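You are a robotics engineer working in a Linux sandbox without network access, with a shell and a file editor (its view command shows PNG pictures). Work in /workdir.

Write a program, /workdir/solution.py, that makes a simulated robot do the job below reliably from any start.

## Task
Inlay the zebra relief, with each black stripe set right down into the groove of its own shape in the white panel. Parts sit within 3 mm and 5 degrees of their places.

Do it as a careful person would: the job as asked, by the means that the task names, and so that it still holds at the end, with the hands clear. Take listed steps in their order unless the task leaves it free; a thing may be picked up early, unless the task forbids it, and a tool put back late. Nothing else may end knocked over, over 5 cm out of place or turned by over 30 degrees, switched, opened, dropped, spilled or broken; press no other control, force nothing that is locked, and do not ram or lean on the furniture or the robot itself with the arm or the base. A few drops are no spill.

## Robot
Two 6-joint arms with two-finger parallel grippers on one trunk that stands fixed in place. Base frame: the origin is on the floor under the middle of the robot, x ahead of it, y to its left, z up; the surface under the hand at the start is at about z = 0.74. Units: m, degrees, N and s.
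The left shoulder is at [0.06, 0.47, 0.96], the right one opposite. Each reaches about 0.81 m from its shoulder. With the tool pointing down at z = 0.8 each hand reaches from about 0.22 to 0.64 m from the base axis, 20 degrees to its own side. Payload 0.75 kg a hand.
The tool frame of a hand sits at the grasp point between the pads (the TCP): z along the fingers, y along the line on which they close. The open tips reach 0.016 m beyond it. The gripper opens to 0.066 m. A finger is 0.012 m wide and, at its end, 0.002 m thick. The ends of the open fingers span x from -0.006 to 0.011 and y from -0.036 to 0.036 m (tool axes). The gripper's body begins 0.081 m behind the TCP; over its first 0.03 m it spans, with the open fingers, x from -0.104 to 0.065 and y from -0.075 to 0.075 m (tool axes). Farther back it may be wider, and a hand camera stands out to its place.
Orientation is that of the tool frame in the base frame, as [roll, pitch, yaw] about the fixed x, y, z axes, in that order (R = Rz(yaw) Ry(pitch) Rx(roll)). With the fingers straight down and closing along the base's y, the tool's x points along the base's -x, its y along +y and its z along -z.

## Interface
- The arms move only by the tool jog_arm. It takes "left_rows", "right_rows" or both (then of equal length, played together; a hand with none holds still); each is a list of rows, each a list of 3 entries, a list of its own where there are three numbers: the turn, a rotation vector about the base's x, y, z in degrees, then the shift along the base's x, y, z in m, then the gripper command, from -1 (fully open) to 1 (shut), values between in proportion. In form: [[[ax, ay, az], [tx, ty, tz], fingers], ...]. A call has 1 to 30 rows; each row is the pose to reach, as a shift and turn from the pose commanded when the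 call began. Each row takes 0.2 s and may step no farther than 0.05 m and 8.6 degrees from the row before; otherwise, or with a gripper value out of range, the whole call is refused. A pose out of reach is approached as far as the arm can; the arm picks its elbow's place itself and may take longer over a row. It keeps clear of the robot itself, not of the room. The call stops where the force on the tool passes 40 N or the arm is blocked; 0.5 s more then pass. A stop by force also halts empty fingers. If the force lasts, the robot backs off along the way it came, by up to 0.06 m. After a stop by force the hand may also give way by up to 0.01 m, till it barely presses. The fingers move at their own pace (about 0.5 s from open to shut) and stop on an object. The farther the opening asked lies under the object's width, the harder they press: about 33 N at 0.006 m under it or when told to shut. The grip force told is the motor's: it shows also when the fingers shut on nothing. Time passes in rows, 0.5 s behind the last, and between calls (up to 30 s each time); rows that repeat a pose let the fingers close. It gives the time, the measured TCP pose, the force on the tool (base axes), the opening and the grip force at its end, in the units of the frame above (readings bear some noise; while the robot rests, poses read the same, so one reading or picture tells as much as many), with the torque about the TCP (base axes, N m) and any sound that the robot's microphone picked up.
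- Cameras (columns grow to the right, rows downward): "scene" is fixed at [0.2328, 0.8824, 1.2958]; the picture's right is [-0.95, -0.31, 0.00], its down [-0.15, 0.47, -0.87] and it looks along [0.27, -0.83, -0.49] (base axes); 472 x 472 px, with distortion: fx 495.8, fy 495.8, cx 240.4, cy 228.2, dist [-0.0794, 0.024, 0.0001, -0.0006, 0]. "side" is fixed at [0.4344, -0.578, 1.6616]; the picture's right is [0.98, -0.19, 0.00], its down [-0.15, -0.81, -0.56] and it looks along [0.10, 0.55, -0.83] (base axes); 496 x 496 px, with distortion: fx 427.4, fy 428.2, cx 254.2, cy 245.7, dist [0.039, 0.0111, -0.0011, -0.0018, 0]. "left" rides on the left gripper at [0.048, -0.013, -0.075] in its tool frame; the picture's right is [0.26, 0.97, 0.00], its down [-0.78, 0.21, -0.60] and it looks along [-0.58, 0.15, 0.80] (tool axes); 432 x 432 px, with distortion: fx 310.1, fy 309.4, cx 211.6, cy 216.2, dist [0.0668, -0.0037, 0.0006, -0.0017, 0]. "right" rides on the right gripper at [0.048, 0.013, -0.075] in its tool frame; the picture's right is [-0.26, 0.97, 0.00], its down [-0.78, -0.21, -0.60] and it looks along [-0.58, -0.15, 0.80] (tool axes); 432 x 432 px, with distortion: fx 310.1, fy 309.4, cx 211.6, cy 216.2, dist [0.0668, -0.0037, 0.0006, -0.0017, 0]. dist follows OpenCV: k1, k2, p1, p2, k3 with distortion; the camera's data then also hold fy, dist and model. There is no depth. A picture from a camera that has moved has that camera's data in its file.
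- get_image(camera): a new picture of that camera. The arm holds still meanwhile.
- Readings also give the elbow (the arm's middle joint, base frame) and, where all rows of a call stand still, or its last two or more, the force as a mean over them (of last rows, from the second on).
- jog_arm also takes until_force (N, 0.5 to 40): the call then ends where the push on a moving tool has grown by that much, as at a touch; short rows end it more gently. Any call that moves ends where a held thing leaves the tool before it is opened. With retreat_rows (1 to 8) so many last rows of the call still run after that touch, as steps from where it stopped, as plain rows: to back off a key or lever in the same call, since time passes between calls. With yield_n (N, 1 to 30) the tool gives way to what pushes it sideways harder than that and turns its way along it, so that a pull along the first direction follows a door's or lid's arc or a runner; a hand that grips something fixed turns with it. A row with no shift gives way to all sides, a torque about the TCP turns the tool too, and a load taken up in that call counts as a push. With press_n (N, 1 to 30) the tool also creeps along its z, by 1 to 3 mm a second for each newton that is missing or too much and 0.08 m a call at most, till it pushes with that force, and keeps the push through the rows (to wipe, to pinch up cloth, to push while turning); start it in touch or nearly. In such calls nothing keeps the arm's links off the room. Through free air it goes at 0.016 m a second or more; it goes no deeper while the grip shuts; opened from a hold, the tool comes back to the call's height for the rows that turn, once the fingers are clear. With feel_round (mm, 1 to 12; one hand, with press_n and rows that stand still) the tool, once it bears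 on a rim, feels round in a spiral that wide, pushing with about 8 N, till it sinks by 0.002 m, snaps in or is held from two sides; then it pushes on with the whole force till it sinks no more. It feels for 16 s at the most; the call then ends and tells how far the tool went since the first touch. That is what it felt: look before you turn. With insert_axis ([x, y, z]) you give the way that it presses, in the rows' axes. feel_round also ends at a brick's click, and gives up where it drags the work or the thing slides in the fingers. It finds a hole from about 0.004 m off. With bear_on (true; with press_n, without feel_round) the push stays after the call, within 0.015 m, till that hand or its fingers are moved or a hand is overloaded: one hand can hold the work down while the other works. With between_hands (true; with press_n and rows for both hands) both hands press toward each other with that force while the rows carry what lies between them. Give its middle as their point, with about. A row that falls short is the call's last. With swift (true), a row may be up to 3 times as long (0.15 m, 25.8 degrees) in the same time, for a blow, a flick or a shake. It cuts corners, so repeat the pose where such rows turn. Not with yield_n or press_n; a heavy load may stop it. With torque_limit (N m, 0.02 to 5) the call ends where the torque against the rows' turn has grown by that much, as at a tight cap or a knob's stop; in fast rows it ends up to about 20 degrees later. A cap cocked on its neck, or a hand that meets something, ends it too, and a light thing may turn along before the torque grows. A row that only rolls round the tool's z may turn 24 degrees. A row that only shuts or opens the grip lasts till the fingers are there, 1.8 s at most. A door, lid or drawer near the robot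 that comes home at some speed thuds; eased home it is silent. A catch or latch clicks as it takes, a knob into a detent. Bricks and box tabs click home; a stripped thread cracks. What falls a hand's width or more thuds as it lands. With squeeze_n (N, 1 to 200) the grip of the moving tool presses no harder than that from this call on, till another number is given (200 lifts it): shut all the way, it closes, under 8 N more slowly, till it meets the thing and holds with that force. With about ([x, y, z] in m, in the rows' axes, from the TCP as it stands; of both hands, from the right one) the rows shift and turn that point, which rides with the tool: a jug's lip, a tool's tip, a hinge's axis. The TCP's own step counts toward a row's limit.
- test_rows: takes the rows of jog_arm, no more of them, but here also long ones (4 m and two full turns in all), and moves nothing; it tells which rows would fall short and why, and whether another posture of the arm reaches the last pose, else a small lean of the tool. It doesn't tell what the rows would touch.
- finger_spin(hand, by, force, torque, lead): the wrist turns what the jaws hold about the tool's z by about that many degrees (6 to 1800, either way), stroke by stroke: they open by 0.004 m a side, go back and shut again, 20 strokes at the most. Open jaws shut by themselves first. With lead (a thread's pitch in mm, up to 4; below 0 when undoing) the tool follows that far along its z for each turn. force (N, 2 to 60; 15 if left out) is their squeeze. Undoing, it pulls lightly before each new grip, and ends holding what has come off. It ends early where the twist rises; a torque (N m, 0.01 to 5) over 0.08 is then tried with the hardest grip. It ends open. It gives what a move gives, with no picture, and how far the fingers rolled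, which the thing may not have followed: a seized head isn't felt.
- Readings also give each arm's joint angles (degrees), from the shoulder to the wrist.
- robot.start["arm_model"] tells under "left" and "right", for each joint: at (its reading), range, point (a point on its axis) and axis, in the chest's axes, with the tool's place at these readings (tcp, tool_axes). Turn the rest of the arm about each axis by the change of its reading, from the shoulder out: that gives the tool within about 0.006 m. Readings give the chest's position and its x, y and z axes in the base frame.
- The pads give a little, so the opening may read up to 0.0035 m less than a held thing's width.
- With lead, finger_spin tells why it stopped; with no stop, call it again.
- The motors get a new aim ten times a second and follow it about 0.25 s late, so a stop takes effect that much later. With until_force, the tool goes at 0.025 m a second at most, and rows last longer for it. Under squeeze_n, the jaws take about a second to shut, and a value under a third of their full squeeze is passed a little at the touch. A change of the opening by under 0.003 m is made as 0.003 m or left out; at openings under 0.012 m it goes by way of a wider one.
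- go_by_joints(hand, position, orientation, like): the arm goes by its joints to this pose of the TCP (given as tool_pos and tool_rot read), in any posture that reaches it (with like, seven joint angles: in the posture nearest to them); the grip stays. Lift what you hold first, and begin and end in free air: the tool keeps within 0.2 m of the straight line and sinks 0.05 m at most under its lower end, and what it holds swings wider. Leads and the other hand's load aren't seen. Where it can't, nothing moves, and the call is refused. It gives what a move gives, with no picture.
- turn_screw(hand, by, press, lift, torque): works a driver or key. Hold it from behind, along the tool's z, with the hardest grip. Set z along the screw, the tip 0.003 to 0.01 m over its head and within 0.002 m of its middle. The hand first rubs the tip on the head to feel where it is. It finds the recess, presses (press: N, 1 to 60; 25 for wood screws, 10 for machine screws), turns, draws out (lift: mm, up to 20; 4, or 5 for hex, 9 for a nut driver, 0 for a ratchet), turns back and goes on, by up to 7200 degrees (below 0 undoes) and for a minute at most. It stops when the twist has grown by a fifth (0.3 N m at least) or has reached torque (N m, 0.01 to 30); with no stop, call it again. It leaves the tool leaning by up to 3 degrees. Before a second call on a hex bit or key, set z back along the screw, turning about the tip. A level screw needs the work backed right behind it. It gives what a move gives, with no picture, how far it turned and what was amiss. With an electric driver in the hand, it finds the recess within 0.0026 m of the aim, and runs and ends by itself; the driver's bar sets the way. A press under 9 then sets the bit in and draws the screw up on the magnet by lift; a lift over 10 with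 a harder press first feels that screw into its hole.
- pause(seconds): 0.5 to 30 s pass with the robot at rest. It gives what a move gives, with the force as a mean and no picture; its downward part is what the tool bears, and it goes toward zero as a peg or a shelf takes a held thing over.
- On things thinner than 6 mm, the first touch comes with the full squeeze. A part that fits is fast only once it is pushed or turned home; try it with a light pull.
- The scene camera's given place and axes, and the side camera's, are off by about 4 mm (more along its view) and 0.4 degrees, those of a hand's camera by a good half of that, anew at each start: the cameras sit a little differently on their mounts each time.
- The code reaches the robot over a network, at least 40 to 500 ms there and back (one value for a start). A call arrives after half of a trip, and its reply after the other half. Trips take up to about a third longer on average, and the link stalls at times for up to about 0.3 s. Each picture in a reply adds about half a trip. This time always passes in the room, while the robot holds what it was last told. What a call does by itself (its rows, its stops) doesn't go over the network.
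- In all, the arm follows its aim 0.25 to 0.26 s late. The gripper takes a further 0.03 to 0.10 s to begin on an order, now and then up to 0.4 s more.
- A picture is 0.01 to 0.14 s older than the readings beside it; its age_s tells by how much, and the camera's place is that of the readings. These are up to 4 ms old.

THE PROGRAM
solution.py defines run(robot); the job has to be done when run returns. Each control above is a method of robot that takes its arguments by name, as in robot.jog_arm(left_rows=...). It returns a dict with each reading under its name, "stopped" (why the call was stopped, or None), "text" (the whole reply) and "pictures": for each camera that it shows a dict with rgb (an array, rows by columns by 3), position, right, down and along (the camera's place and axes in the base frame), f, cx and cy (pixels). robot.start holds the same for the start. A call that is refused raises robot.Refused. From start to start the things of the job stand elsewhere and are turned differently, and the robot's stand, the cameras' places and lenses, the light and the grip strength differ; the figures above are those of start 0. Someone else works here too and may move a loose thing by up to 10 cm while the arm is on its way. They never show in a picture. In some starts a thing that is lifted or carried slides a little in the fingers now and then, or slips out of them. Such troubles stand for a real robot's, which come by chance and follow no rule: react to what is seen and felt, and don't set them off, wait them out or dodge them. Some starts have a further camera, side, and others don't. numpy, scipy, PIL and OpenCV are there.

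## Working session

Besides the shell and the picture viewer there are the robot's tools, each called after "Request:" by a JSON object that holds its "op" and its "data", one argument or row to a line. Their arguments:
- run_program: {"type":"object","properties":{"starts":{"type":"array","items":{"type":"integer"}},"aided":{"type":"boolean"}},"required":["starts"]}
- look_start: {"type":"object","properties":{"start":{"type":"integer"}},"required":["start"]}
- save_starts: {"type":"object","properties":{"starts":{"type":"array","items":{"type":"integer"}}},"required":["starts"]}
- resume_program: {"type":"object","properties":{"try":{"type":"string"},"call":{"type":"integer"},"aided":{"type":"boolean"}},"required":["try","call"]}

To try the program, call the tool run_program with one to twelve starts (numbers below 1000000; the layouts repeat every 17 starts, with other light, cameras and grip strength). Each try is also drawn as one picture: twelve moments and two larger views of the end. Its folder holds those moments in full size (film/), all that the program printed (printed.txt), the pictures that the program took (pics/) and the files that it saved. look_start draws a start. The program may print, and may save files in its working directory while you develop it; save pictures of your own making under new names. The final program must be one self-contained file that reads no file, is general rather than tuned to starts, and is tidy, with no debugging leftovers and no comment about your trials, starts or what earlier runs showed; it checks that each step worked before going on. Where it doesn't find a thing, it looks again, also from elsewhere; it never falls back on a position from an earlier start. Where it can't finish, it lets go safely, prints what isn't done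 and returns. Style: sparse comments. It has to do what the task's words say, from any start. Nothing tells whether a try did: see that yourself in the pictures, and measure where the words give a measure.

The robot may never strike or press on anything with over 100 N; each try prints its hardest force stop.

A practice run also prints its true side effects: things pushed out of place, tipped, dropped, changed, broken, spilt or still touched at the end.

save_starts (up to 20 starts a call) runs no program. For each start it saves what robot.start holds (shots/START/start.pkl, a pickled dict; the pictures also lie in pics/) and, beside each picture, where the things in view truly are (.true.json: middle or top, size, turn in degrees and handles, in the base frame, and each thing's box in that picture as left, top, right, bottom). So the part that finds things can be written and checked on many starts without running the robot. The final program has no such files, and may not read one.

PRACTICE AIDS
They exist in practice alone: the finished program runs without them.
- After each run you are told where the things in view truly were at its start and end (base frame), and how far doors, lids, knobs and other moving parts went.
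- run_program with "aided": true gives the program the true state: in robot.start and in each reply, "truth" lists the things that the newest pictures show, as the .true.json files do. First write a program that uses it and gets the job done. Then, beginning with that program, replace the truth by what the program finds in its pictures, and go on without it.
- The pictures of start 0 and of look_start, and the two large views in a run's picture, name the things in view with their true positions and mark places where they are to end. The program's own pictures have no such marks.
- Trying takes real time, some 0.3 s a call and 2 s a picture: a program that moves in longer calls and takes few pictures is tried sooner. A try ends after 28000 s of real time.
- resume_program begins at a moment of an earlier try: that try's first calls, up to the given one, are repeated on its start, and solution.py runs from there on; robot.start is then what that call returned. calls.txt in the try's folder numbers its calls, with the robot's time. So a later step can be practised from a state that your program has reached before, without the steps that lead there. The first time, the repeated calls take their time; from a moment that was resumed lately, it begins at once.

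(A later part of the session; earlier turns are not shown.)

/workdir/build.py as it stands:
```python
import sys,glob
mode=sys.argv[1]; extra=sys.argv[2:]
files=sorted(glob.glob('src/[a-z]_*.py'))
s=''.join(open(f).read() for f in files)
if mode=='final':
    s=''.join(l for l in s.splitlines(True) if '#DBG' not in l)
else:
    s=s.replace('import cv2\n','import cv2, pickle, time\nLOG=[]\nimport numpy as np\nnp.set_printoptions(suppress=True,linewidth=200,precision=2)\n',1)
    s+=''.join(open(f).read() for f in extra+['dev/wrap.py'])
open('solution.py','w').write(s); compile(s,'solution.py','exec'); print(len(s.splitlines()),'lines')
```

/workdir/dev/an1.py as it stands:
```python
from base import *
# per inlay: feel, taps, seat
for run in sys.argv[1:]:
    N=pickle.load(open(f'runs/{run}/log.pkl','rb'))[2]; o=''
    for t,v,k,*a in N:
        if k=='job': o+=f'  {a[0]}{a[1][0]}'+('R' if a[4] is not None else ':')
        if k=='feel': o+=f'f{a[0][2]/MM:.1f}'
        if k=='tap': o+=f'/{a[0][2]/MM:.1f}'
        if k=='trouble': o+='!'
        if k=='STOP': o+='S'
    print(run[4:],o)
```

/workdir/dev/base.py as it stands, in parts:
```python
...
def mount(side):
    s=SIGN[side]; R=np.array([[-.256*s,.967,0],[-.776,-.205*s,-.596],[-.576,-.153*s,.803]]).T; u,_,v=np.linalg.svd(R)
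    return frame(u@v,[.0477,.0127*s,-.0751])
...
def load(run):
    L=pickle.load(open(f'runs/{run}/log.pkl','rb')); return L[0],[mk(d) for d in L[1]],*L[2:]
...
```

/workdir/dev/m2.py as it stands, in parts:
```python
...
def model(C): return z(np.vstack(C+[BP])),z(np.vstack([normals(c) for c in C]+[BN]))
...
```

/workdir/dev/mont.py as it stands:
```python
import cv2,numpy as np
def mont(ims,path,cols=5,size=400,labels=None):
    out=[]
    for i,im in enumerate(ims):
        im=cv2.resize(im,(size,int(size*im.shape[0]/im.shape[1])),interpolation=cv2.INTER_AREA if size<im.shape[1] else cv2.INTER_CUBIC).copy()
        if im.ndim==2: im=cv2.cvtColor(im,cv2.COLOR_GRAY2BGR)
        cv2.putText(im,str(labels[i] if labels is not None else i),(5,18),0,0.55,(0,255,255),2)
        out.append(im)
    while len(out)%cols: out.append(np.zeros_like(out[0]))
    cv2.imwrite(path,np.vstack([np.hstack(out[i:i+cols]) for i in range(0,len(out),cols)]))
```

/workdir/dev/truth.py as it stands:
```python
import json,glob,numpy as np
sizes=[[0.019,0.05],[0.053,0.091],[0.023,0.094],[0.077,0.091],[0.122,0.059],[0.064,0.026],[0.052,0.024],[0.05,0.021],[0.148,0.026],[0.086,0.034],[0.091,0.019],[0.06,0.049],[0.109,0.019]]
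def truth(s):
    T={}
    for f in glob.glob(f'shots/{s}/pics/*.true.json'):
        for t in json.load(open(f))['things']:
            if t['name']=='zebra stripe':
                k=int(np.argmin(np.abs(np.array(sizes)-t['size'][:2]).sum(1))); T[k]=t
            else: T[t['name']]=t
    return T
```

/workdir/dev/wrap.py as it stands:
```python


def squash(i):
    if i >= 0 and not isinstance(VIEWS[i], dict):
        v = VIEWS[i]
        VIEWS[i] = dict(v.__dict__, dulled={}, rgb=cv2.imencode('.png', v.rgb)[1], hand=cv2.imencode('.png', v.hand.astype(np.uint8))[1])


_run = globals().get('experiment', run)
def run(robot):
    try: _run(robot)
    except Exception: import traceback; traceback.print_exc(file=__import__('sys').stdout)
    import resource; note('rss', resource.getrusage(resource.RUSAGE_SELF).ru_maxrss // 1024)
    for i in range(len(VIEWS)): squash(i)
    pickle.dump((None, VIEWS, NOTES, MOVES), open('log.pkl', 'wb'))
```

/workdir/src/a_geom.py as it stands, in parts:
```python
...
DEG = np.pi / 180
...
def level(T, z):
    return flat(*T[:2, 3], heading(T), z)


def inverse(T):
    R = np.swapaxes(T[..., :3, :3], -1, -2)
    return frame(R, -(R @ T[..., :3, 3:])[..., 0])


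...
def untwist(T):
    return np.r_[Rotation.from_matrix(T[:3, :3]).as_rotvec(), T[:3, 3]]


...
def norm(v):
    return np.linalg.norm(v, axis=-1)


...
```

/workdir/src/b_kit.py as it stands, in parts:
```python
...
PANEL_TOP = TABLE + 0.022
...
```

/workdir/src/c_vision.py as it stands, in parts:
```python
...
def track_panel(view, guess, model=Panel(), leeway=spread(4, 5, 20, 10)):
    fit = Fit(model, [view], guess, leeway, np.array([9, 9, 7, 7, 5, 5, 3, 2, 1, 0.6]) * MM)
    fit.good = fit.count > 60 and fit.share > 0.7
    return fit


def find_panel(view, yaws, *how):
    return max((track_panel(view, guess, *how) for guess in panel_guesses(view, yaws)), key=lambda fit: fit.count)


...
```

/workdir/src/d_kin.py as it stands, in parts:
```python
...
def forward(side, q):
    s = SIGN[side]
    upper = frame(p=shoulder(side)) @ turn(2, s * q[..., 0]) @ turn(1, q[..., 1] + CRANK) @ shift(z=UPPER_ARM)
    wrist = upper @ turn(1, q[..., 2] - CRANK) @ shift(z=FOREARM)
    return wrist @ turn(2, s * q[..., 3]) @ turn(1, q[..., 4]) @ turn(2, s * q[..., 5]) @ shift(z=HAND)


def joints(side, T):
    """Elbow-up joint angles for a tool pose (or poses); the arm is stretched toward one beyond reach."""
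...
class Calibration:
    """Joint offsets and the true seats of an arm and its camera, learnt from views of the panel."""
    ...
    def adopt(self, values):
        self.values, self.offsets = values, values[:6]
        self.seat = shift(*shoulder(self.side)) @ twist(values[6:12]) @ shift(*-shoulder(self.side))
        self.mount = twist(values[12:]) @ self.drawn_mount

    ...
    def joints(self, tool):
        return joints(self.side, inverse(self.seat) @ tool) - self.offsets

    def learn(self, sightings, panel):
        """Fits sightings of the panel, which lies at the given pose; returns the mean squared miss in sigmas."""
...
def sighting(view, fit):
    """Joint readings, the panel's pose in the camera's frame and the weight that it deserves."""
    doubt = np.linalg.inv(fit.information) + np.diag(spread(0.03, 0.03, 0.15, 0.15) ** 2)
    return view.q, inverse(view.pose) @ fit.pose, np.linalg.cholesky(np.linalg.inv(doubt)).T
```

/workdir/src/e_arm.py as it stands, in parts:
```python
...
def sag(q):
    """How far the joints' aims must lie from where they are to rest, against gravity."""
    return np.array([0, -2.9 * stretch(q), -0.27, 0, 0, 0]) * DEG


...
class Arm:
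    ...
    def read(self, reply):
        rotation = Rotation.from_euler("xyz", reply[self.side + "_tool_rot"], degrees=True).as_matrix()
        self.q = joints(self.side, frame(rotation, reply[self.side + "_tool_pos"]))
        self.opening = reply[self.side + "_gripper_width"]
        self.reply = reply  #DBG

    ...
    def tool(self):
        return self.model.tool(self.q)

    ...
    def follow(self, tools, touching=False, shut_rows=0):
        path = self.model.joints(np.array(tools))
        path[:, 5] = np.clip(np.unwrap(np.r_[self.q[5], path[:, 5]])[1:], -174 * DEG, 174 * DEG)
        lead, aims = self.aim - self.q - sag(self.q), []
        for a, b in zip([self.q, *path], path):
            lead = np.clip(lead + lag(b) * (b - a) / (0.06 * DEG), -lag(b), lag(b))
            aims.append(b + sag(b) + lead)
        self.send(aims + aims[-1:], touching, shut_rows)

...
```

```bash
cd /workdir && cat > dev/ca4.py <<'E'
from base import *
for run,idx in [('023_start215',[9,10,11,22]),('023_start213',[10]),('022_start212',[10]),('023_start219',[10]),('023_start214',[10]),('023_start222',[10])]:
    L=pickle.load(open(f'runs/{run}/log.pkl','rb')); V,M=L[1],L[3]
    js=sorted(glob.glob(f'runs/{run}/pics/*_left.json'))
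    J=[json.load(open(j)) for j in js]
    for i in idx:
        v=V[i-1]; m=[m for m in M if m[0]==v['side'] and m[-1]<=v['time']+1e-6][-1]
        cam=forward('left',v['q'])@mount('left'); j=min(J,key=lambda j:norm(np.array(j['position'])-cam[:3,3]))
        print(run,i,'age',j['age_s'],'rows',len(m[4]),'q',v['q']/DEG,'aim-q',(m[4][-1]-v['q'])/DEG,'dq',(v['q']-m[5])/DEG)
        if i==10: print('   last steps',*(np.diff(m[4][-5:],axis=0)/DEG))
E
python dev/ca4.py
```

```text
023_start215 9 age 0.048 rows 8 q [ 12.15 -22.32 131.11 -26.56  67.87 -84.87] aim-q [-0.39 -0.04 -0.78  0.41 -0.52 -0.61] dq [-0.19 -0.05  0.04  0.1  -0.09 -0.24]
023_start215 10 age 0.054 rows 12 q [  9.55  44.25  35.49 -30.81  99.32 -85.28] aim-q [-0.05 -0.01 -1.92  0.21  0.84 -0.14] dq [-0.04 -0.12  0.18  0.06 -0.12 -0.03]
   last steps [ -0.16   6.28 -10.44  -0.28   4.26  -0.59] [ -0.14   7.39 -12.88  -0.46   5.46  -1.2 ] [ -0.13  10.41 -19.16  -1.03   8.37  -2.76] [0. 0. 0. 0. 0. 0.]
023_start215 11 age 0.041 rows 5 q [ 17.23  38.1   44.2  -24.71  98.52 -75.28] aim-q [ 0.06 -3.06  1.53  0.4  -0.89  0.27] dq [-0.04 -0.08  0.13  0.08 -0.03  0.01]
023_start215 22 age 0.054 rows 11 q [  9.67  44.8   34.36 -30.54  99.77 -86.03] aim-q [ 0.08 -0.48 -0.92 -0.08  0.38  0.49] dq [-0.03  0.01  0.02  0.04 -0.02 -0.06]
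023_start213 10 age 0.049 rows 11 q [  7.7   45.83  32.88 -21.32 101.17 -91.49] aim-q [-0.23 -0.83  0.03  0.15  0.22 -0.17] dq [-0.02  0.   -0.09 -0.01  0.05  0.03]
   last steps [ -0.09   6.66 -10.98  -0.3    4.56  -0.76] [ -0.08   7.82 -13.57  -0.48   5.87  -1.03] [ -0.08  11.08 -20.37  -1.05   9.06  -2.67] [0. 0. 0. 0. 0. 0.]
022_start212 10 age 0.131 rows 11 q [ 10.15  44.77  35.81 -29.05 102.77 -86.7 ] aim-q [-0.41  0.52 -2.66  0.28  1.47 -0.8 ] dq [ 0.06 -0.04  0.11 -0.09 -0.11  0.08]
   last steps [ -0.16   6.47 -10.81  -0.26   4.51  -0.49] [ -0.15   7.62 -13.35  -0.44   5.78  -1.11] [ -0.14  10.8  -19.97  -1.     8.87  -2.71] [0. 0. 0. 0. 0. 0.]
023_start219 10 age 0.021 rows 11 q [ 10.26  44.06  34.67 -28.07 101.63 -87.05] aim-q [ 0.01 -0.34 -0.84 -0.03  0.15  0.28] dq [ 0.01  0.05 -0.17 -0.12 -0.12  0.11]
   last steps [ -0.19   6.6  -10.85  -0.33   4.37  -0.53] [ -0.17   7.75 -13.41  -0.52   5.66  -1.14] [ -0.16  10.96 -20.12  -1.13   8.78  -2.81] [0. 0. 0. 0. 0. 0.]
023_start214 10 age 0.039 rows 11 q [  8.71  44.83  33.   -26.43 104.67 -92.07] aim-q [-0.01 -0.54  0.05 -0.13 -0.08  0.57] dq [-0.05  0.23 -0.44  0.04  0.18 -0.14]
   last steps [ -0.17   6.38 -10.59  -0.28   4.36  -0.52] [ -0.16   7.5  -13.06  -0.47   5.59  -1.08] [ -0.15  10.57 -19.46  -1.03   8.58  -2.64] [0. 0. 0. 0. 0. 0.]
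023_start222 10 age 0.03 rows 11 q [  8.07  45.58  33.33 -21.5  104.62 -84.36] aim-q [-0.02 -0.93  0.52 -0.14 -0.32  0.58] dq [ 0.    0.44 -0.91  0.02  0.47 -0.16]
   last steps [ -0.13   6.49 -10.76  -0.34   4.49  -0.65] [ -0.12   7.63 -13.29  -0.52   5.76  -1.06] [ -0.12  10.78 -19.85  -1.09   8.82  -2.66] [0. 0. 0. 0. 0. 0.]
```

```bash
cd /workdir && cp -r src dev/src_023 && python - <<'E'
def sub(f,a,b):
    s=open(f).read(); assert s.count(a)==1,(f,a,s.count(a)); open(f,'w').write(s.replace(a,b))
sub('src/e_arm.py','''        path = self.model.joints(np.array(tools))
        path[:, 5] = np.clip(np.unwrap(np.r_[self.q[5], path[:, 5]])[1:], -174 * DEG, 174 * DEG)
        lead, aims = self.aim - self.q - sag(self.q), []
        for a, b in zip([self.q, *path], path):
''','''        """Goes through tool poses and slows down before the last, so that the arm doesn't swing on."""
        path = np.vstack([self.q, self.model.joints(np.array(tools))])
        path[1:, 5] = np.clip(np.unwrap(path[:, 5])[1:], -174 * DEG, 174 * DEG)
        while norm(path[-1] - path[-2]) > 6 * DEG:
            path = np.insert(path, -1, path[-2:].mean(0), 0)
        lead, aims = self.aim - self.q - sag(self.q), []
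        for a, b in zip(path, path[1:]):
''')
E
python build.py dbg; python -c "
import numpy as np
p=np.array([[0.,0],[10,10],[30,30]])
while np.linalg.norm(p[-1]-p[-2])>6: p=np.insert(p,-1,p[-2:].mean(0),0)
print(p[:,0])"
```

```text
1587 lines
[ 0.  10.  20.  25.  27.5 30. ]
```

Request:
{"op": "run_program", "data": {
  "starts": [215,226,227,228,230,231,232,240,242,243]
}}

```text
start 215: the program ran to its end; ended at 848 s after 532 calls; force stops 0; side effects: none; picture: runs/024_start215/film.png
truly, at the start (base frame, m): zebra stripe middle [0.572, 0.331, 0.749], turned 76.0 degrees; zebra stripe middle [0.436, 0.347, 0.749], turned 17.0 degrees; zebra stripe middle [0.509, -0.209, 0.749], turned -18.0 degrees; zebra stripe middle [0.519, 0.432, 0.749], turned -55.0 degrees; zebra stripe middle [0.295, -0.127, 0.749], turned 126.0 degrees; zebra stripe middle [0.465, -0.339, 0.749], turned 84.0 degrees; zebra stripe middle [0.579, -0.347, 0.749], turned -90.0 degrees; zebra stripe middle [0.385, 0.36, 0.749], turned 71.0 degrees; zebra stripe middle [0.304, 0.339, 0.749], turned -98.0 degrees; zebra stripe middle [0.373, 0.492, 0.749], turned 86.0 degrees; zebra stripe middle [0.393, -0.122, 0.749], turned -81.0 degrees; zebra stripe middle [0.572, -0.15, 0.749], turned -120.0 degrees; zebra stripe middle [0.388, -0.269, 0.749], turned 94.0 degrees; grooved panel middle [0.492, 0.105, 0.751], turned -90.0 degrees
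truly, at the end (base frame, m): zebra stripe middle [0.554, 0.226, 0.766], turned -89.0 degrees; zebra stripe middle [0.533, 0.207, 0.766], turned -90.0 degrees; zebra stripe middle [0.532, 0.155, 0.766], turned -89.0 degrees; zebra stripe middle [0.533, 0.093, 0.766], turned -89.0 degrees; zebra stripe middle [0.552, 0.032, 0.766], turned -89.0 degrees; zebra stripe middle [0.573, 0.021, 0.766], turned -90.0 degrees; zebra stripe middle [0.505, -0.003, 0.766], turned -90.0 degrees; zebra stripe middle [0.461, 0.208, 0.766], turned -89.0 degrees; zebra stripe middle [0.466, 0.044, 0.766], turned -90.0 degrees; zebra stripe middle [0.432, 0.189, 0.766], turned -89.0 degrees; zebra stripe middle [0.426, 0.077, 0.766], turned -89.0 degrees; zebra stripe middle [0.412, 0.001, 0.766], turned -89.0 degrees; zebra stripe middle [0.395, 0.14, 0.766], turned -90.0 degrees; flower heart middle [0.312, -0.455, 0.747], turned -90.0 degrees; small petal ring middle [0.382, -0.45, 0.744], turned -90.0 degrees; flower heart middle [0.312, -0.535, 0.747], turned -90.0 degrees
All the stripes are inlaid.

start 226: the program ran to its end; ended at 869 s after 487 calls; force stops 0; side effects: none; picture: runs/024_start226/film.png
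truly, at the start (base frame, m): zebra stripe middle [0.613, 0.261, 0.749], turned 9.0 degrees; zebra stripe middle [0.486, 0.297, 0.749], turned 17.0 degrees; zebra stripe middle [0.548, -0.221, 0.749], turned -10.0 degrees; zebra stripe middle [0.542, 0.425, 0.749], turned -133.0 degrees; zebra stripe middle [0.361, -0.24, 0.749], turned -125.0 degrees; zebra stripe middle [0.445, -0.387, 0.749], turned -134.0 degrees; zebra stripe middle [0.629, -0.318, 0.749], turned 72.0 degrees; zebra stripe middle [0.442, 0.299, 0.749], turned 77.0 degrees; zebra stripe middle [0.347, 0.33, 0.749], turned -50.0 degrees; zebra stripe middle [0.445, 0.401, 0.749], turned 85.0 degrees; zebra stripe middle [0.366, -0.09, 0.749], turned -96.0 degrees; zebra stripe middle [0.644, -0.199, 0.749], turned -132.0 degrees; zebra stripe middle [0.462, -0.244, 0.749], turned 92.0 degrees; grooved panel middle [0.542, 0.055, 0.751], turned -90.0 degrees
truly, at the end (base frame, m): zebra stripe middle [0.602, 0.177, 0.766], turned -88.0 degrees; zebra stripe middle [0.582, 0.157, 0.766], turned -88.0 degrees; zebra stripe middle [0.581, 0.105, 0.766], turned -89.0 degrees; zebra stripe middle [0.583, 0.043, 0.766], turned -89.0 degrees; zebra stripe middle [0.602, -0.017, 0.766], turned -89.0 degrees; zebra stripe middle [0.622, -0.027, 0.766], turned -89.0 degrees; zebra stripe middle [0.555, -0.053, 0.766], turned -89.0 degrees; zebra stripe middle [0.509, 0.156, 0.766], turned -90.0 degrees; zebra stripe middle [0.515, -0.006, 0.766], turned -89.0 degrees; zebra stripe middle [0.48, 0.139, 0.766], turned -90.0 degrees; zebra stripe middle [0.476, 0.026, 0.766], turned -89.0 degrees; zebra stripe middle [0.462, -0.051, 0.766], turned -89.0 degrees; zebra stripe middle [0.443, 0.088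, 0.766], turned -89.0 degrees; flower heart middle [0.362, -0.505, 0.747], turned -90.0 degrees; small petal ring middle [0.432, -0.5, 0.744], turned -90.0 degrees; flower heart middle [0.362, -0.585, 0.747], turned -90.0 degrees
All the stripes are inlaid.

start 227: the program ran to its end; ended at 1257 s after 696 calls; force stops 0; side effects: none; picture: runs/024_start227/film.png
truly, at the start (base frame, m): zebra stripe middle [0.6, 0.266, 0.749], turned 147.0 degrees; zebra stripe middle [0.52, 0.346, 0.749], turned -2.0 degrees; zebra stripe middle [0.611, -0.244, 0.749], turned -168.0 degrees; zebra stripe middle [0.661, 0.365, 0.749], turned 79.0 degrees; zebra stripe middle [0.372, -0.2, 0.749], turned 1.0 degrees; zebra stripe middle [0.527, -0.262, 0.749], turned 87.0 degrees; zebra stripe middle [0.697, -0.392, 0.749], turned -39.0 degrees; zebra stripe middle [0.394, 0.256, 0.749], turned 90.0 degrees; zebra stripe middle [0.335, 0.389, 0.749], turned 106.0 degrees; zebra stripe middle [0.423, 0.398, 0.749], turned 103.0 degrees; zebra stripe middle [0.367, -0.049, 0.749], turned -90.0 degrees; zebra stripe middle [0.635, -0.144, 0.749], turned -18.0 degrees; zebra stripe middle [0.339, -0.346, 0.749], turned -80.0 degrees; grooved panel middle [0.542, 0.055, 0.751], turned -90.0 degrees
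truly, at the end (base frame, m): zebra stripe middle [0.6, 0.18, 0.766], turned -90.0 degrees; zebra stripe middle [0.58, 0.16, 0.766], turned -89.0 degrees; zebra stripe middle [0.58, 0.108, 0.766], turned -89.0 degrees; zebra stripe middle [0.582, 0.046, 0.766], turned -89.0 degrees; zebra stripe middle [0.601, -0.014, 0.766], turned -90.0 degrees; zebra stripe middle [0.621, -0.024, 0.766], turned -89.0 degrees; zebra stripe middle [0.554, -0.05, 0.766], turned -89.0 degrees; zebra stripe middle [0.508, 0.159, 0.766], turned -89.0 degrees; zebra stripe middle [0.515, -0.003, 0.766], turned -89.0 degrees; zebra stripe middle [0.478, 0.142, 0.766], turned -89.0 degrees; zebra stripe middle [0.475, 0.029, 0.766], turned -89.0 degrees; zebra stripe middle [0.461, -0.048, 0.766], turned -89.0 degrees; zebra stripe middle [0.443, 0.091, 0.766], turned -89.0 degrees; flower heart middle [0.362, -0.505, 0.747], turned -90.0 degrees; small petal ring middle [0.432, -0.5, 0.744], turned -90.0 degrees; flower heart middle [0.362, -0.585, 0.747], turned -90.0 degrees
Setback: stripe 0 doesn't sit in its groove.
Setback: stripe 11 doesn't sit in its groove.
Setback: stripe 11 doesn't sit in its groove.
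All the stripes are inlaid.

start 228: the program ran to its end; ended at 1174 s after 589 calls; force stops 0; side effects: none; picture: runs/024_start228/film.png
truly, at the start (base frame, m): zebra stripe middle [0.592, 0.24, 0.749], turned 80.0 degrees; zebra stripe middle [0.489, 0.29, 0.749], turned 14.0 degrees; zebra stripe middle [0.645, -0.242, 0.749], turned -24.0 degrees; zebra stripe middle [0.653, 0.335, 0.749], turned -10.0 degrees; zebra stripe middle [0.362, -0.181, 0.749], turned -95.0 degrees; zebra stripe middle [0.51, -0.33, 0.749], turned 98.0 degrees; zebra stripe middle [0.571, -0.366, 0.749], turned 92.0 degrees; zebra stripe middle [0.43, 0.32, 0.749], turned 81.0 degrees; zebra stripe middle [0.362, 0.319, 0.749], turned -98.0 degrees; zebra stripe middle [0.516, 0.405, 0.749], turned -124.0 degrees; zebra stripe middle [0.508, -0.2, 0.749], turned -94.0 degrees; zebra stripe middle [0.607, -0.142, 0.749], turned 6.0 degrees; zebra stripe middle [0.459, -0.233, 0.749], turned 88.0 degrees; grooved panel middle [0.542, 0.055, 0.751], turned -90.0 degrees
truly, at the end (base frame, m): zebra stripe middle [0.589, 0.18, 0.766], turned -83.0 degrees; zebra stripe middle [0.57, 0.158, 0.766], turned -83.0 degrees; zebra stripe middle [0.576, 0.107, 0.766], turned -83.0 degrees; zebra stripe middle [0.584, 0.044, 0.766], turned -83.0 degrees; zebra stripe middle [0.609, -0.013, 0.766], turned -83.0 degrees; zebra stripe middle [0.63, -0.022, 0.766], turned -82.0 degrees; zebra stripe middle [0.565, -0.054, 0.766], turned -83.0 degrees; zebra stripe middle [0.499, 0.15, 0.766], turned -84.0 degrees; zebra stripe middle [0.521, -0.011, 0.766], turned -83.0 degrees; zebra stripe middle [0.472, 0.129, 0.766], turned -83.0 degrees; zebra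 stripe middle [0.479, 0.017, 0.766], turned -83.0 degrees; zebra stripe middle [0.473, -0.06, 0.766], turned -84.0 degrees; zebra stripe middle [0.441, 0.075, 0.766], turned -83.0 degrees; flower heart middle [0.362, -0.505, 0.747], turned -90.0 degrees; small petal ring middle [0.432, -0.5, 0.744], turned -90.0 degrees; flower heart middle [0.362, -0.585, 0.747], turned -90.0 degrees
Setback: stripe 0 doesn't sit in its groove.
Setback: stripe 4 doesn't sit in its groove.
Setback: stripe 11 doesn't sit in its groove.
All the stripes are inlaid.

start 230: the program ran to its end; ended at 1115 s after 599 calls; force stops 0; side effects: none; picture: runs/024_start230/film.png
truly, at the start (base frame, m): zebra stripe middle [0.566, 0.297, 0.749], turned -18.0 degrees; zebra stripe middle [0.487, 0.285, 0.749], turned 19.0 degrees; zebra stripe middle [0.565, -0.164, 0.749], turned 3.0 degrees; zebra stripe middle [0.679, 0.352, 0.749], turned -46.0 degrees; zebra stripe middle [0.392, -0.216, 0.749], turned 164.0 degrees; zebra stripe middle [0.521, -0.324, 0.749], turned 71.0 degrees; zebra stripe middle [0.648, -0.285, 0.749], turned 37.0 degrees; zebra stripe middle [0.389, 0.233, 0.749], turned -102.0 degrees; zebra stripe middle [0.333, 0.357, 0.749], turned -77.0 degrees; zebra stripe middle [0.411, 0.403, 0.749], turned 107.0 degrees; zebra stripe middle [0.52, -0.175, 0.749], turned -82.0 degrees; zebra stripe middle [0.634, -0.156, 0.749], turned -177.0 degrees; zebra stripe middle [0.405, -0.412, 0.749], turned 173.0 degrees; grooved panel middle [0.542, 0.055, 0.751], turned -90.0 degrees
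truly, at the end (base frame, m): zebra stripe middle [0.601, 0.181, 0.766], turned -88.0 degrees; zebra stripe middle [0.581, 0.16, 0.766], turned -88.0 degrees; zebra stripe middle [0.582, 0.109, 0.766], turned -88.0 degrees; zebra stripe middle [0.585, 0.047, 0.766], turned -88.0 degrees; zebra stripe middle [0.604, -0.013, 0.766], turned -88.0 degrees; zebra stripe middle [0.625, -0.023, 0.766], turned -88.0 degrees; zebra stripe middle [0.558, -0.05, 0.766], turned -89.0 degrees; zebra stripe middle [0.509, 0.16, 0.766], turned -88.0 degrees; zebra stripe middle [0.518, -0.003, 0.766], turned -88.0 degrees; zebra stripe middle [0.48, 0.141, 0.766], turned -88.0 degrees; zebra stripe middle [0.477, 0.029, 0.766], turned -88.0 degrees; zebra stripe middle [0.465, -0.049, 0.766], turned -88.0 degrees; zebra stripe middle [0.445, 0.091, 0.766], turned -88.0 degrees; flower heart middle [0.362, -0.505, 0.747], turned -90.0 degrees; small petal ring middle [0.432, -0.5, 0.744], turned -90.0 degrees; flower heart middle [0.362, -0.585, 0.747], turned -90.0 degrees
Setback: stripe 11 doesn't sit in its groove.
Setback: stripe 11 doesn't sit in its groove.
All the stripes are inlaid.

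start 231: the program ran to its end; ended at 819 s after 489 calls; force stops 0; side effects: none; picture: runs/024_start231/film.png
truly, at the start (base frame, m): zebra stripe middle [0.586, 0.232, 0.749], turned -94.0 degrees; zebra stripe middle [0.527, 0.349, 0.749], turned 12.0 degrees; zebra stripe middle [0.554, -0.246, 0.749], turned -16.0 degrees; zebra stripe middle [0.632, 0.317, 0.749], turned -14.0 degrees; zebra stripe middle [0.377, -0.229, 0.749], turned 77.0 degrees; zebra stripe middle [0.63, -0.274, 0.749], turned 174.0 degrees; zebra stripe middle [0.534, -0.381, 0.749], turned -58.0 degrees; zebra stripe middle [0.439, 0.276, 0.749], turned 73.0 degrees; zebra stripe middle [0.355, 0.355, 0.749], turned 62.0 degrees; zebra stripe middle [0.45, 0.419, 0.749], turned 90.0 degrees; zebra stripe middle [0.497, -0.162, 0.749], turned -82.0 degrees; zebra stripe middle [0.634, -0.182, 0.749], turned 116.0 degrees; zebra stripe middle [0.456, -0.289, 0.749], turned 83.0 degrees; grooved panel middle [0.542, 0.055, 0.751], turned -90.0 degrees
truly, at the end (base frame, m): zebra stripe middle [0.597, 0.18, 0.766], turned -87.0 degrees; zebra stripe middle [0.577, 0.16, 0.766], turned -87.0 degrees; zebra stripe middle [0.579, 0.107, 0.766], turned -87.0 degrees; zebra stripe middle [0.583, 0.046, 0.766], turned -87.0 degrees; zebra stripe middle [0.604, -0.014, 0.766], turned -87.0 degrees; zebra stripe middle [0.625, -0.024, 0.766], turned -86.0 degrees; zebra stripe middle [0.558, -0.052, 0.766], turned -88.0 degrees; zebra stripe middle [0.505, 0.157, 0.766], turned -87.0 degrees; zebra stripe middle [0.517, -0.006, 0.766], turned -87.0 degrees; zebra stripe middle [0.477, 0.138, 0.766], turned -87.0 degrees; zebra stripe middle [0.477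, 0.025, 0.766], turned -86.0 degrees; zebra stripe middle [0.465, -0.053, 0.766], turned -86.0 degrees; zebra stripe middle [0.443, 0.087, 0.766], turned -87.0 degrees; flower heart middle [0.362, -0.505, 0.747], turned -90.0 degrees; small petal ring middle [0.432, -0.5, 0.744], turned -90.0 degrees; flower heart middle [0.362, -0.585, 0.747], turned -90.0 degrees
Setback: stripe 6 isn't where it was.
All the stripes are inlaid.

start 232: the program ran to its end; ended at 1028 s after 554 calls; force stops 0; side effects: none; picture: runs/024_start232/film.png
truly, at the start (base frame, m): zebra stripe middle [0.572, 0.331, 0.749], turned 76.0 degrees; zebra stripe middle [0.436, 0.347, 0.749], turned 17.0 degrees; zebra stripe middle [0.509, -0.209, 0.749], turned -18.0 degrees; zebra stripe middle [0.519, 0.432, 0.749], turned -55.0 degrees; zebra stripe middle [0.295, -0.127, 0.749], turned 126.0 degrees; zebra stripe middle [0.465, -0.339, 0.749], turned 84.0 degrees; zebra stripe middle [0.579, -0.347, 0.749], turned -90.0 degrees; zebra stripe middle [0.385, 0.36, 0.749], turned 71.0 degrees; zebra stripe middle [0.304, 0.339, 0.749], turned -98.0 degrees; zebra stripe middle [0.373, 0.492, 0.749], turned 86.0 degrees; zebra stripe middle [0.393, -0.122, 0.749], turned -81.0 degrees; zebra stripe middle [0.572, -0.15, 0.749], turned -120.0 degrees; zebra stripe middle [0.388, -0.269, 0.749], turned 94.0 degrees; grooved panel middle [0.492, 0.105, 0.751], turned -90.0 degrees; zebra leaflet middle [0.74, 0.135, 0.873], turned -89.0 degrees
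truly, at the end (base frame, m): zebra stripe middle [0.553, 0.226, 0.766], turned -90.0 degrees; zebra stripe middle [0.533, 0.207, 0.766], turned -91.0 degrees; zebra stripe middle [0.531, 0.155, 0.766], turned -91.0 degrees; zebra stripe middle [0.532, 0.093, 0.766], turned -91.0 degrees; zebra stripe middle [0.549, 0.032, 0.766], turned -90.0 degrees; zebra stripe middle [0.569, 0.021, 0.766], turned -89.0 degrees; zebra stripe middle [0.502, -0.002, 0.766], turned -90.0 degrees; zebra stripe middle [0.46, 0.208, 0.766], turned -91.0 degrees; zebra stripe middle [0.463, 0.046, 0.766], turned -91.0 degrees; zebra stripe middle [0.43, 0.191, 0.766], turned -90.0 degrees; zebra stripe middle [0.424, 0.079, 0.766], turned -91.0 degrees; zebra stripe middle [0.408, 0.002, 0.766], turned -90.0 degrees; zebra stripe middle [0.393, 0.141, 0.766], turned -90.0 degrees; flower heart middle [0.312, -0.455, 0.747], turned -90.0 degrees; small petal ring middle [0.382, -0.45, 0.744], turned -90.0 degrees; flower heart middle [0.312, -0.535, 0.747], turned -90.0 degrees
All the stripes are inlaid.

start 240: the program ran to its end; ended at 1020 s after 526 calls; force stops 0; side effects: none; picture: runs/024_start240/film.png
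truly, at the start (base frame, m): zebra stripe middle [0.643, 0.275, 0.749], turned -25.0 degrees; zebra stripe middle [0.496, 0.299, 0.749], turned -4.0 degrees; zebra stripe middle [0.572, -0.237, 0.749], turned -3.0 degrees; zebra stripe middle [0.604, 0.379, 0.749], turned -13.0 degrees; zebra stripe middle [0.348, -0.218, 0.749], turned 103.0 degrees; zebra stripe middle [0.498, -0.256, 0.749], turned 72.0 degrees; zebra stripe middle [0.648, -0.291, 0.749], turned -97.0 degrees; zebra stripe middle [0.384, 0.238, 0.749], turned 95.0 degrees; zebra stripe middle [0.349, 0.368, 0.749], turned 93.0 degrees; zebra stripe middle [0.459, 0.428, 0.749], turned -77.0 degrees; zebra stripe middle [0.468, -0.17, 0.749], turned 159.0 degrees; zebra stripe middle [0.639, -0.175, 0.749], turned 29.0 degrees; zebra stripe middle [0.44, -0.373, 0.749], turned -86.0 degrees; grooved panel middle [0.542, 0.055, 0.751], turned -90.0 degrees
truly, at the end (base frame, m): zebra stripe middle [0.604, 0.177, 0.766], turned -90.0 degrees; zebra stripe middle [0.584, 0.157, 0.766], turned -89.0 degrees; zebra stripe middle [0.582, 0.105, 0.766], turned -90.0 degrees; zebra stripe middle [0.584, 0.043, 0.766], turned -90.0 degrees; zebra stripe middle [0.601, -0.018, 0.766], turned -90.0 degrees; zebra stripe middle [0.621, -0.027, 0.766], turned -89.0 degrees; zebra stripe middle [0.554, -0.052, 0.766], turned -90.0 degrees; zebra stripe middle [0.511, 0.157, 0.766], turned -90.0 degrees; zebra stripe middle [0.516, -0.005, 0.766], turned -90.0 degrees; zebra stripe middle [0.482, 0.141, 0.766], turned -90.0 degrees; zebra stripe middle [0.475, 0.028, 0.766], turned -90.0 degrees; zebra stripe middle [0.461, -0.049, 0.766], turned -90.0 degrees; zebra stripe middle [0.445, 0.091,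 0.766], turned -90.0 degrees; flower heart middle [0.362, -0.505, 0.747], turned -90.0 degrees; small petal ring middle [0.432, -0.5, 0.744], turned -90.0 degrees; flower heart middle [0.362, -0.585, 0.747], turned -90.0 degrees
Setback: stripe 7 doesn't sit in its groove.
All the stripes are inlaid.

start 242: the program ran to its end; ended at 1109 s after 570 calls; force stops 0; side effects: none; picture: runs/024_start242/film.png
truly, at the start (base frame, m): zebra stripe middle [0.478, 0.367, 0.749], turned 19.0 degrees; zebra stripe middle [0.397, 0.339, 0.749], turned 23.0 degrees; zebra stripe middle [0.449, -0.197, 0.749], turned -3.0 degrees; zebra stripe middle [0.578, 0.397, 0.749], turned 7.0 degrees; zebra stripe middle [0.261, -0.052, 0.749], turned -97.0 degrees; zebra stripe middle [0.461, -0.297, 0.749], turned 84.0 degrees; zebra stripe middle [0.532, -0.194, 0.749], turned -108.0 degrees; zebra stripe middle [0.329, 0.371, 0.749], turned 100.0 degrees; zebra stripe middle [0.214, 0.372, 0.749], turned -72.0 degrees; zebra stripe middle [0.296, 0.459, 0.749], turned -87.0 degrees; zebra stripe middle [0.389, -0.148, 0.749], turned -93.0 degrees; zebra stripe middle [0.532, -0.11, 0.749], turned 48.0 degrees; zebra stripe middle [0.326, -0.221, 0.749], turned 109.0 degrees; grooved panel middle [0.442, 0.105, 0.751], turned -90.0 degrees; zebra leaflet middle [0.701, 0.086, 0.873], turned -90.0 degrees
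truly, at the end (base frame, m): zebra stripe middle [0.511, 0.228, 0.766], turned -90.0 degrees; zebra stripe middle [0.49, 0.208, 0.766], turned -89.0 degrees; zebra stripe middle [0.489, 0.156, 0.766], turned -90.0 degrees; zebra stripe middle [0.491, 0.094, 0.766], turned -89.0 degrees; zebra stripe middle [0.509, 0.033, 0.766], turned -89.0 degrees; zebra stripe middle [0.529, 0.024, 0.766], turned -90.0 degrees; zebra stripe middle [0.461, -0.002, 0.766], turned -89.0 degrees; zebra stripe middle [0.417, 0.209, 0.766], turned -90.0 degrees; zebra stripe middle [0.423, 0.045, 0.766], turned -89.0 degrees; zebra stripe middle [0.388, 0.191, 0.766], turned -90.0 degrees; zebra stripe middle [0.383, 0.079, 0.766], turned -89.0 degrees; zebra stripe middle [0.368, 0.001, 0.766], turned -90.0 degrees; zebra stripe middle [0.351, 0.141, 0.766], turned -89.0 degrees; flower heart middle [0.262, -0.455, 0.747], turned -90.0 degrees; small petal ring middle [0.332, -0.45, 0.744], turned -90.0 degrees; flower heart middle [0.262, -0.535, 0.747], turned -90.0 degrees
Setback: stripe 12 doesn't sit in its groove.
All the stripes are inlaid.

start 243: the program ran to its end; ended at 1262 s after 738 calls; force stops 0; side effects: none; picture: runs/024_start243/film.png
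truly, at the start (base frame, m): zebra stripe middle [0.613, 0.261, 0.749], turned 9.0 degrees; zebra stripe middle [0.486, 0.297, 0.749], turned 17.0 degrees; zebra stripe middle [0.548, -0.221, 0.749], turned -10.0 degrees; zebra stripe middle [0.542, 0.425, 0.749], turned -133.0 degrees; zebra stripe middle [0.361, -0.24, 0.749], turned -125.0 degrees; zebra stripe middle [0.445, -0.387, 0.749], turned -134.0 degrees; zebra stripe middle [0.629, -0.318, 0.749], turned 72.0 degrees; zebra stripe middle [0.442, 0.299, 0.749], turned 77.0 degrees; zebra stripe middle [0.347, 0.33, 0.749], turned -50.0 degrees; zebra stripe middle [0.445, 0.401, 0.749], turned 85.0 degrees; zebra stripe middle [0.366, -0.09, 0.749], turned -96.0 degrees; zebra stripe middle [0.644, -0.199, 0.749], turned -132.0 degrees; zebra stripe middle [0.462, -0.244, 0.749], turned 92.0 degrees; grooved panel middle [0.542, 0.055, 0.751], turned -90.0 degrees
truly, at the end (base frame, m): zebra stripe middle [0.602, 0.182, 0.766], turned -87.0 degrees; zebra stripe middle [0.582, 0.161, 0.766], turned -87.0 degrees; zebra stripe middle [0.583, 0.109, 0.766], turned -87.0 degrees; zebra stripe middle [0.587, 0.048, 0.766], turned -86.0 degrees; zebra stripe middle [0.609, -0.011, 0.766], turned -87.0 degrees; zebra stripe middle [0.629, -0.021, 0.766], turned -87.0 degrees; zebra stripe middle [0.563, -0.049, 0.766], turned -87.0 degrees; zebra stripe middle [0.51, 0.159, 0.766], turned -87.0 degrees; zebra stripe middle [0.522, -0.003, 0.766], turned -87.0 degrees; zebra stripe middle [0.482, 0.141, 0.766], turned -87.0 degrees; zebra stripe middle [0.481, 0.028, 0.766], turned -87.0 degrees; zebra stripe middle [0.47, -0.05, 0.766], turned -87.0 degrees; zebra stripe middle [0.447, 0.089, 0.766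], turned -87.0 degrees; flower heart middle [0.362, -0.505, 0.747], turned -90.0 degrees; small petal ring middle [0.432, -0.5, 0.744], turned -90.0 degrees; flower heart middle [0.362, -0.585, 0.747], turned -90.0 degrees
Setback: the fingers didn't get hold of stripe 3.
Setback: stripe 4 doesn't sit in its groove.
Setback: stripe 4 doesn't sit in its groove.
Setback: stripe 11 doesn't go into its groove.
All the stripes are inlaid.
```

```bash
cd /workdir; for r in runs/024_start*; do echo -n "${r#runs/} " && python dev/notes.py ${r#runs/} 0 200 | grep " cal " | sed 's/.* cal //; s/seat.*//' | tr '\n' ' ' && echo; done; python dev/an1.py 024_start227 024_start228 024_start230 024_start243; cat > dev/se2.py <<'E'
import sys,pickle,glob,numpy as np,collections
MM=.001
acc=[];rej=[];taps=collections.defaultdict(list); last={}
for f in sorted(glob.glob('runs/02[1-9]_start*/log.pkl')):
    N=pickle.load(open(f,'rb'))[2]; tap=None; run=f.split('/')[1]
    for j,(t,v,k,*a) in enumerate(N):
        if k=='job': tap=None; idx=a[0]
        if k=='tap': tap=a[0][2]/MM; taps[run[:3]].append(tap<1.5)
        if k=='seat':
            good=a[2]>.72 and max(abs(a[4]),abs(a[5]))<1.8*MM and a[6]<2.2*MM
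            (acc if good else rej).append((run,a[0],tap,a[2],a[4]/MM,a[5]/MM,a[6]/MM)); tap=None
print({k:(len(v),round(np.mean(v),2)) for k,v in taps.items()})
A=[x for x in acc if x[2] is not None]; R=[x for x in rej if x[2] is not None]
for lo,hi in[(-9,0),(0,.5),(.5,1),(1,1.25),(1.25,1.5),(1.5,2.1),(2.1,2.8)]:
    print(lo,hi,sum(lo<=x[2]<hi for x in A),sum(lo<=x[2]<hi for x in R))
z=np.array([max(abs(x[4]),abs(x[5])) for x in A]); print('accepted z pct',np.percentile(z,[50,90,99,100]).round(2),'xy',np.percentile([x[6] for x in A],[50,90,99,100]).round(2))
print('rejected:'); [print(x[0],x[1],*(f'{y:.2f}' if y is not None else 'final' for y in x[2:])) for x in rej]
E
python dev/se2.py
```

```text
024_start215 left n12 miss 6.52  right n9 miss 0.10  
024_start226 left n12 miss 0.70  right n9 miss 0.77  
024_start227 left n11 miss 0.26  right n9 miss 0.93  
024_start228 left n12 miss 0.20  right n9 miss 0.77  
024_start230 left n12 miss 1.95  right n9 miss 0.28  
024_start231 left n12 miss 0.19  right n9 miss 0.41  
024_start232 left n12 miss 4.38  right n9 miss 0.09  
024_start240 left n12 miss 0.38  right n9 miss 0.23  
024_start242 left n12 miss 0.32  right n9 miss 0.15  
024_start243 left n12 miss 1.33  right n9 miss 0.33  
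start227   10lR  1l:f0.2/0.0  0l:f-0.2/4.5/2.5/2.1f1.8/3.5/2.7/0.8!  0lR  0l:f-0.0/4.8/0.1  4r:f0.5/5.3/1.5  3lR  3l:f-0.2/5.3/0.6  2rR  2l:f0.1/4.2/-0.3  7l:f-0.1/-0.1  8l:f0.4/4.2/4.0/2.6f0.0/0.0  5r:f0.3/4.8/2.4/-0.0  6rR  6r:f-0.0/0.2  10l:f1.2/2.2/0.9  9l:f0.0/3.8/0.3  12r:f1.8/-0.5  11r:f0.7/4.3/4.3/4.6f0.1/5.2/1.4!  11rR  11r:f0.5/1.0!  11rR  11r:f2.1/4.0/1.3
start228   1l:f0.3/0.6  0l:f-0.5/1.6/1.2!  0lR  0l:f-0.2/0.3  4r:f0.0/1.4!  4rR  4r:f-0.2/-0.2  3l:f0.5/4.5/-0.3  2r:f1.1/1.5/1.7/0.8  6r:f0.3/-0.0  7l:f0.4/0.4  8l:f0.1/-0.4  5r:f0.2/4.0/4.0/4.0f0.5/4.1/3.4/-0.6  10r:f0.2/0.5  9l:f-0.1/0.5  12r:f0.2/4.1/3.1/4.7f-0.0/0.5  11r:f0.3/1.0!  11rR  11r:f0.6/1.7/0.6
start230   7lR  0l:f-0.7/3.6/1.1  1l:f-0.8/0.1  4r:f0.1/4.9/-0.2  3l:f-0.4/0.7  2rR  2l:f1.1/4.8/4.9/0.9  7l:f-0.0/1.7/1.1  8l:f1.2/4.6/-0.3  5r:f1.4/4.5/-0.1  6rR  6r:f0.3/-0.1  10r:f-0.3/1.0  9l:f-0.1/0.9  12r:f0.4/1.3  11r:f-0.5/5.3/4.0/0.5!  11rR  11r:f0.1/5.5/4.8/0.2!  11rR  11r:f0.3/5.2/1.9/4.9f0.3/3.9/0.5
start243   10lR  1l:f0.4/5.2/0.5  0l:f0.3/0.4  3l:!  3l:f1.0/1.3  4r:f-0.2/1.1!  4rR  4r:f0.4/1.3!  4rR  4r:f0.2/5.2/0.4  2rR  2l:f0.5/4.0/0.2  7l:f0.9/0.0  8l:f0.6/1.4  6rR  6r:f-1.7/2.3/2.1/2.1f-0.5/2.5/2.2/2.5f1.2/0.2  5r:f0.7/3.6/4.7/-0.3  10l:f1.0/-0.3  9l:f0.5/2.0/0.9  12r:f-0.1/3.0/2.9/2.6f-0.3/0.3  11r:f0.1/5.3/5.2/4.0f-4.1/9.2f3.9/5.6/5.6/5.4!  11r:f0.1/4.0/1.8/1.9f0.3/3.8/2.9/-0.4
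{'021': (153, np.float64(0.44)), '022': (146, np.float64(0.56)), '023': (304, np.float64(0.43)), '024': (294, np.float64(0.47))}
-9 0 104 2
0 0.5 177 2
0.5 1 71 5
1 1.25 22 6
1.25 1.5 23 6
1.5 2.1 5 4
2.1 2.8 1 1
accepted z pct [0.51 0.9  1.26 1.49] xy [0.73 1.06 1.36 1.46]
rejected:
021_start201 3 0.07 1.00 5.03 0.91 1.53
021_start205 7 0.71 0.97 5.52 0.25 1.73
021_start205 6 1.24 0.98 5.13 0.33 1.28
022_start203 1 -0.17 0.96 2.80 0.48 1.08
022_start203 7 1.25 0.87 2.29 -1.40 1.10
022_start204 2 2.53 0.88 5.49 0.33 2.88
022_start210 4 1.43 0.99 4.99 0.67 1.09
022_start210 6 1.27 0.98 5.62 0.19 2.03
022_start211 10 1.92 0.99 5.51 0.54 3.33
023_start213 6 0.63 0.95 4.62 0.55 0.63
023_start222 4 1.67 0.96 5.02 0.50 1.83
023_start222 10 1.71 1.00 4.89 0.15 2.78
023_start222 12 -0.07 0.99 5.35 0.40 1.92
023_start224 4 1.20 0.99 5.00 0.60 0.78
024_start227 0 0.79 0.97 1.30 -2.54 1.20
024_start227 11 1.36 0.92 1.92 0.06 0.42
024_start227 11 1.00 0.95 4.75 0.34 1.62
024_start228 0 1.25 0.98 5.00 0.86 1.87
024_start228 4 1.41 0.98 5.32 0.89 1.30
024_start228 11 0.98 0.86 5.01 0.64 1.45
024_start230 11 0.55 0.97 4.92 -0.25 1.75
024_start230 11 0.16 0.89 1.84 -1.62 1.07
024_start240 7 1.08 0.90 5.37 -0.12 1.73
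024_start242 12 2.00 0.98 5.08 0.24 1.86
024_start243 4 1.15 1.00 4.93 0.57 1.12
024_start243 4 1.28 1.00 4.91 0.48 1.47
```

```bash
cd /workdir && cat > dev/ca5.py <<'E'
from base import *
for run in sys.argv[1:]:
    P,V,N,M=load(run); a,b=0,12; side=V[a].side
    n=[n for n in N if n[2]=='cal' and n[1]==b][0]
    c=Calibration(side,mount(side)); c.adopt(n[6])
    v=V[a]; v.pose=c.tool(v.q)@c.mount; panel=level(find_panel(v,np.arange(-9,10,3)*DEG).pose,PANEL_TOP)
    S=[]
    for i in range(a,b):
        v=V[i]; v.pose=c.tool(v.q)@c.mount
        f=track_panel(v,panel)
        if not f.good: f=find_panel(v,np.arange(-9,10,3)*DEG)
        if f.good: S.append((i+1,f.count,sighting(v,f)))
    def rep(use):
        c=Calibration(side,mount(side)); m=c.learn([s[2] for s in S if s[0] in use],panel); o=f'{m:.2f} |'
        for i,n,(q,seen,w) in S:
            e=inverse(c.tool(q)@c.mount@seen)@panel; e=untwist(e); o+=f' {i}:{np.mean((w@e)**2):.1f}'
            if i==10: e10=e/U; cam=untwist(inverse(c.tool(q)@c.mount)@panel@inverse(seen))/U
        return o,e10,cam
    print(run,rep(range(13))[0]); print('   without 10',*rep(set(range(13))-{10}))
E
python dev/ca5.py 024_start215 024_start232 024_start230 023_start213 024_start243 024_start231
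```

```text
024_start215 6.51 | 1:3.8 2:3.1 3:1.4 4:11.9 5:0.9 6:3.1 7:4.7 8:2.1 9:4.6 10:33.9 11:1.9 12:6.8
   without 10 3.09 | 1:2.9 2:3.1 3:1.3 4:10.5 5:2.2 6:3.2 7:2.8 8:1.0 9:1.3 10:59.2 11:3.8 12:2.0 [ 0.06  0.16 -0.48 -5.13  0.6  -0.49] [ 0.04 -0.24  0.45 -1.07  0.37  0.4 ]
024_start232 4.54 | 1:2.9 2:3.4 3:1.0 4:12.4 5:0.9 6:2.9 7:4.1 8:1.8 9:3.9 10:14.9 11:2.0 12:4.5
   without 10 3.23 | 1:2.4 2:3.4 3:0.9 4:11.4 5:1.8 6:2.9 7:2.9 8:1.5 9:2.2 10:25.4 11:4.4 12:1.7 [ 0.08  0.02 -0.44 -3.4   0.91  0.1 ] [ 0.04 -0.09  0.44 -0.36  0.46 -0.57]
024_start230 1.97 | 1:3.8 2:2.1 3:0.7 4:2.0 5:4.8 6:3.0 7:0.4 8:1.6 9:0.2 10:1.9 11:1.4 12:1.7
   without 10 1.91 | 1:3.6 2:2.0 3:0.7 4:1.9 5:4.6 6:2.6 7:0.4 8:1.1 9:0.1 10:3.8 11:2.5 12:1.5 [-0.24 -0.17  0.12  1.04 -0.8   0.18] [-0.25  0.14 -0.12 -0.8  -1.13  1.12]
023_start213 4.58 | 1:4.9 2:3.2 3:1.8 4:1.9 5:3.0 6:0.9 7:0.4 8:1.4 9:1.1 10:23.9 11:9.5 12:3.0
   without 10 1.96 | 1:6.7 2:3.3 3:1.6 4:1.9 5:2.6 6:1.4 7:0.4 8:0.2 9:0.2 10:47.1 11:1.8 12:1.4 [-0.25  0.55  0.15 -3.09 -0.83 -2.2 ] [-0.1  -0.54 -0.28 -1.26 -1.93  4.17]
024_start243 1.33 | 1:0.5 2:0.9 3:1.6 4:1.1 5:1.1 6:1.8 7:1.2 8:0.4 9:1.4 10:0.6 11:0.4 12:5.1
   without 10 1.38 | 1:0.4 2:0.9 3:1.6 4:1.1 5:1.0 6:1.8 7:1.2 8:0.4 9:0.9 10:1.1 11:0.2 12:5.7 [ 0.03 -0.32  0.21 -0.14  0.25  0.25] [-0.03  0.35 -0.14 -3.32 -0.81 -1.19]
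024_start231 0.19 | 1:0.3 2:0.2 3:0.3 4:0.3 5:0.2 6:0.0 7:0.1 8:0.1 9:0.2 10:0.1 11:0.5 12:0.2
   without 10 0.19 | 1:0.3 2:0.2 3:0.3 4:0.3 5:0.2 6:0.0 7:0.1 8:0.1 9:0.2 10:0.3 11:0.4 12:0.2 [-0.04 -0.26  0.21  0.48  0.48  0.25] [-0.08  0.28 -0.16 -2.3  -1.37 -0.72]
```

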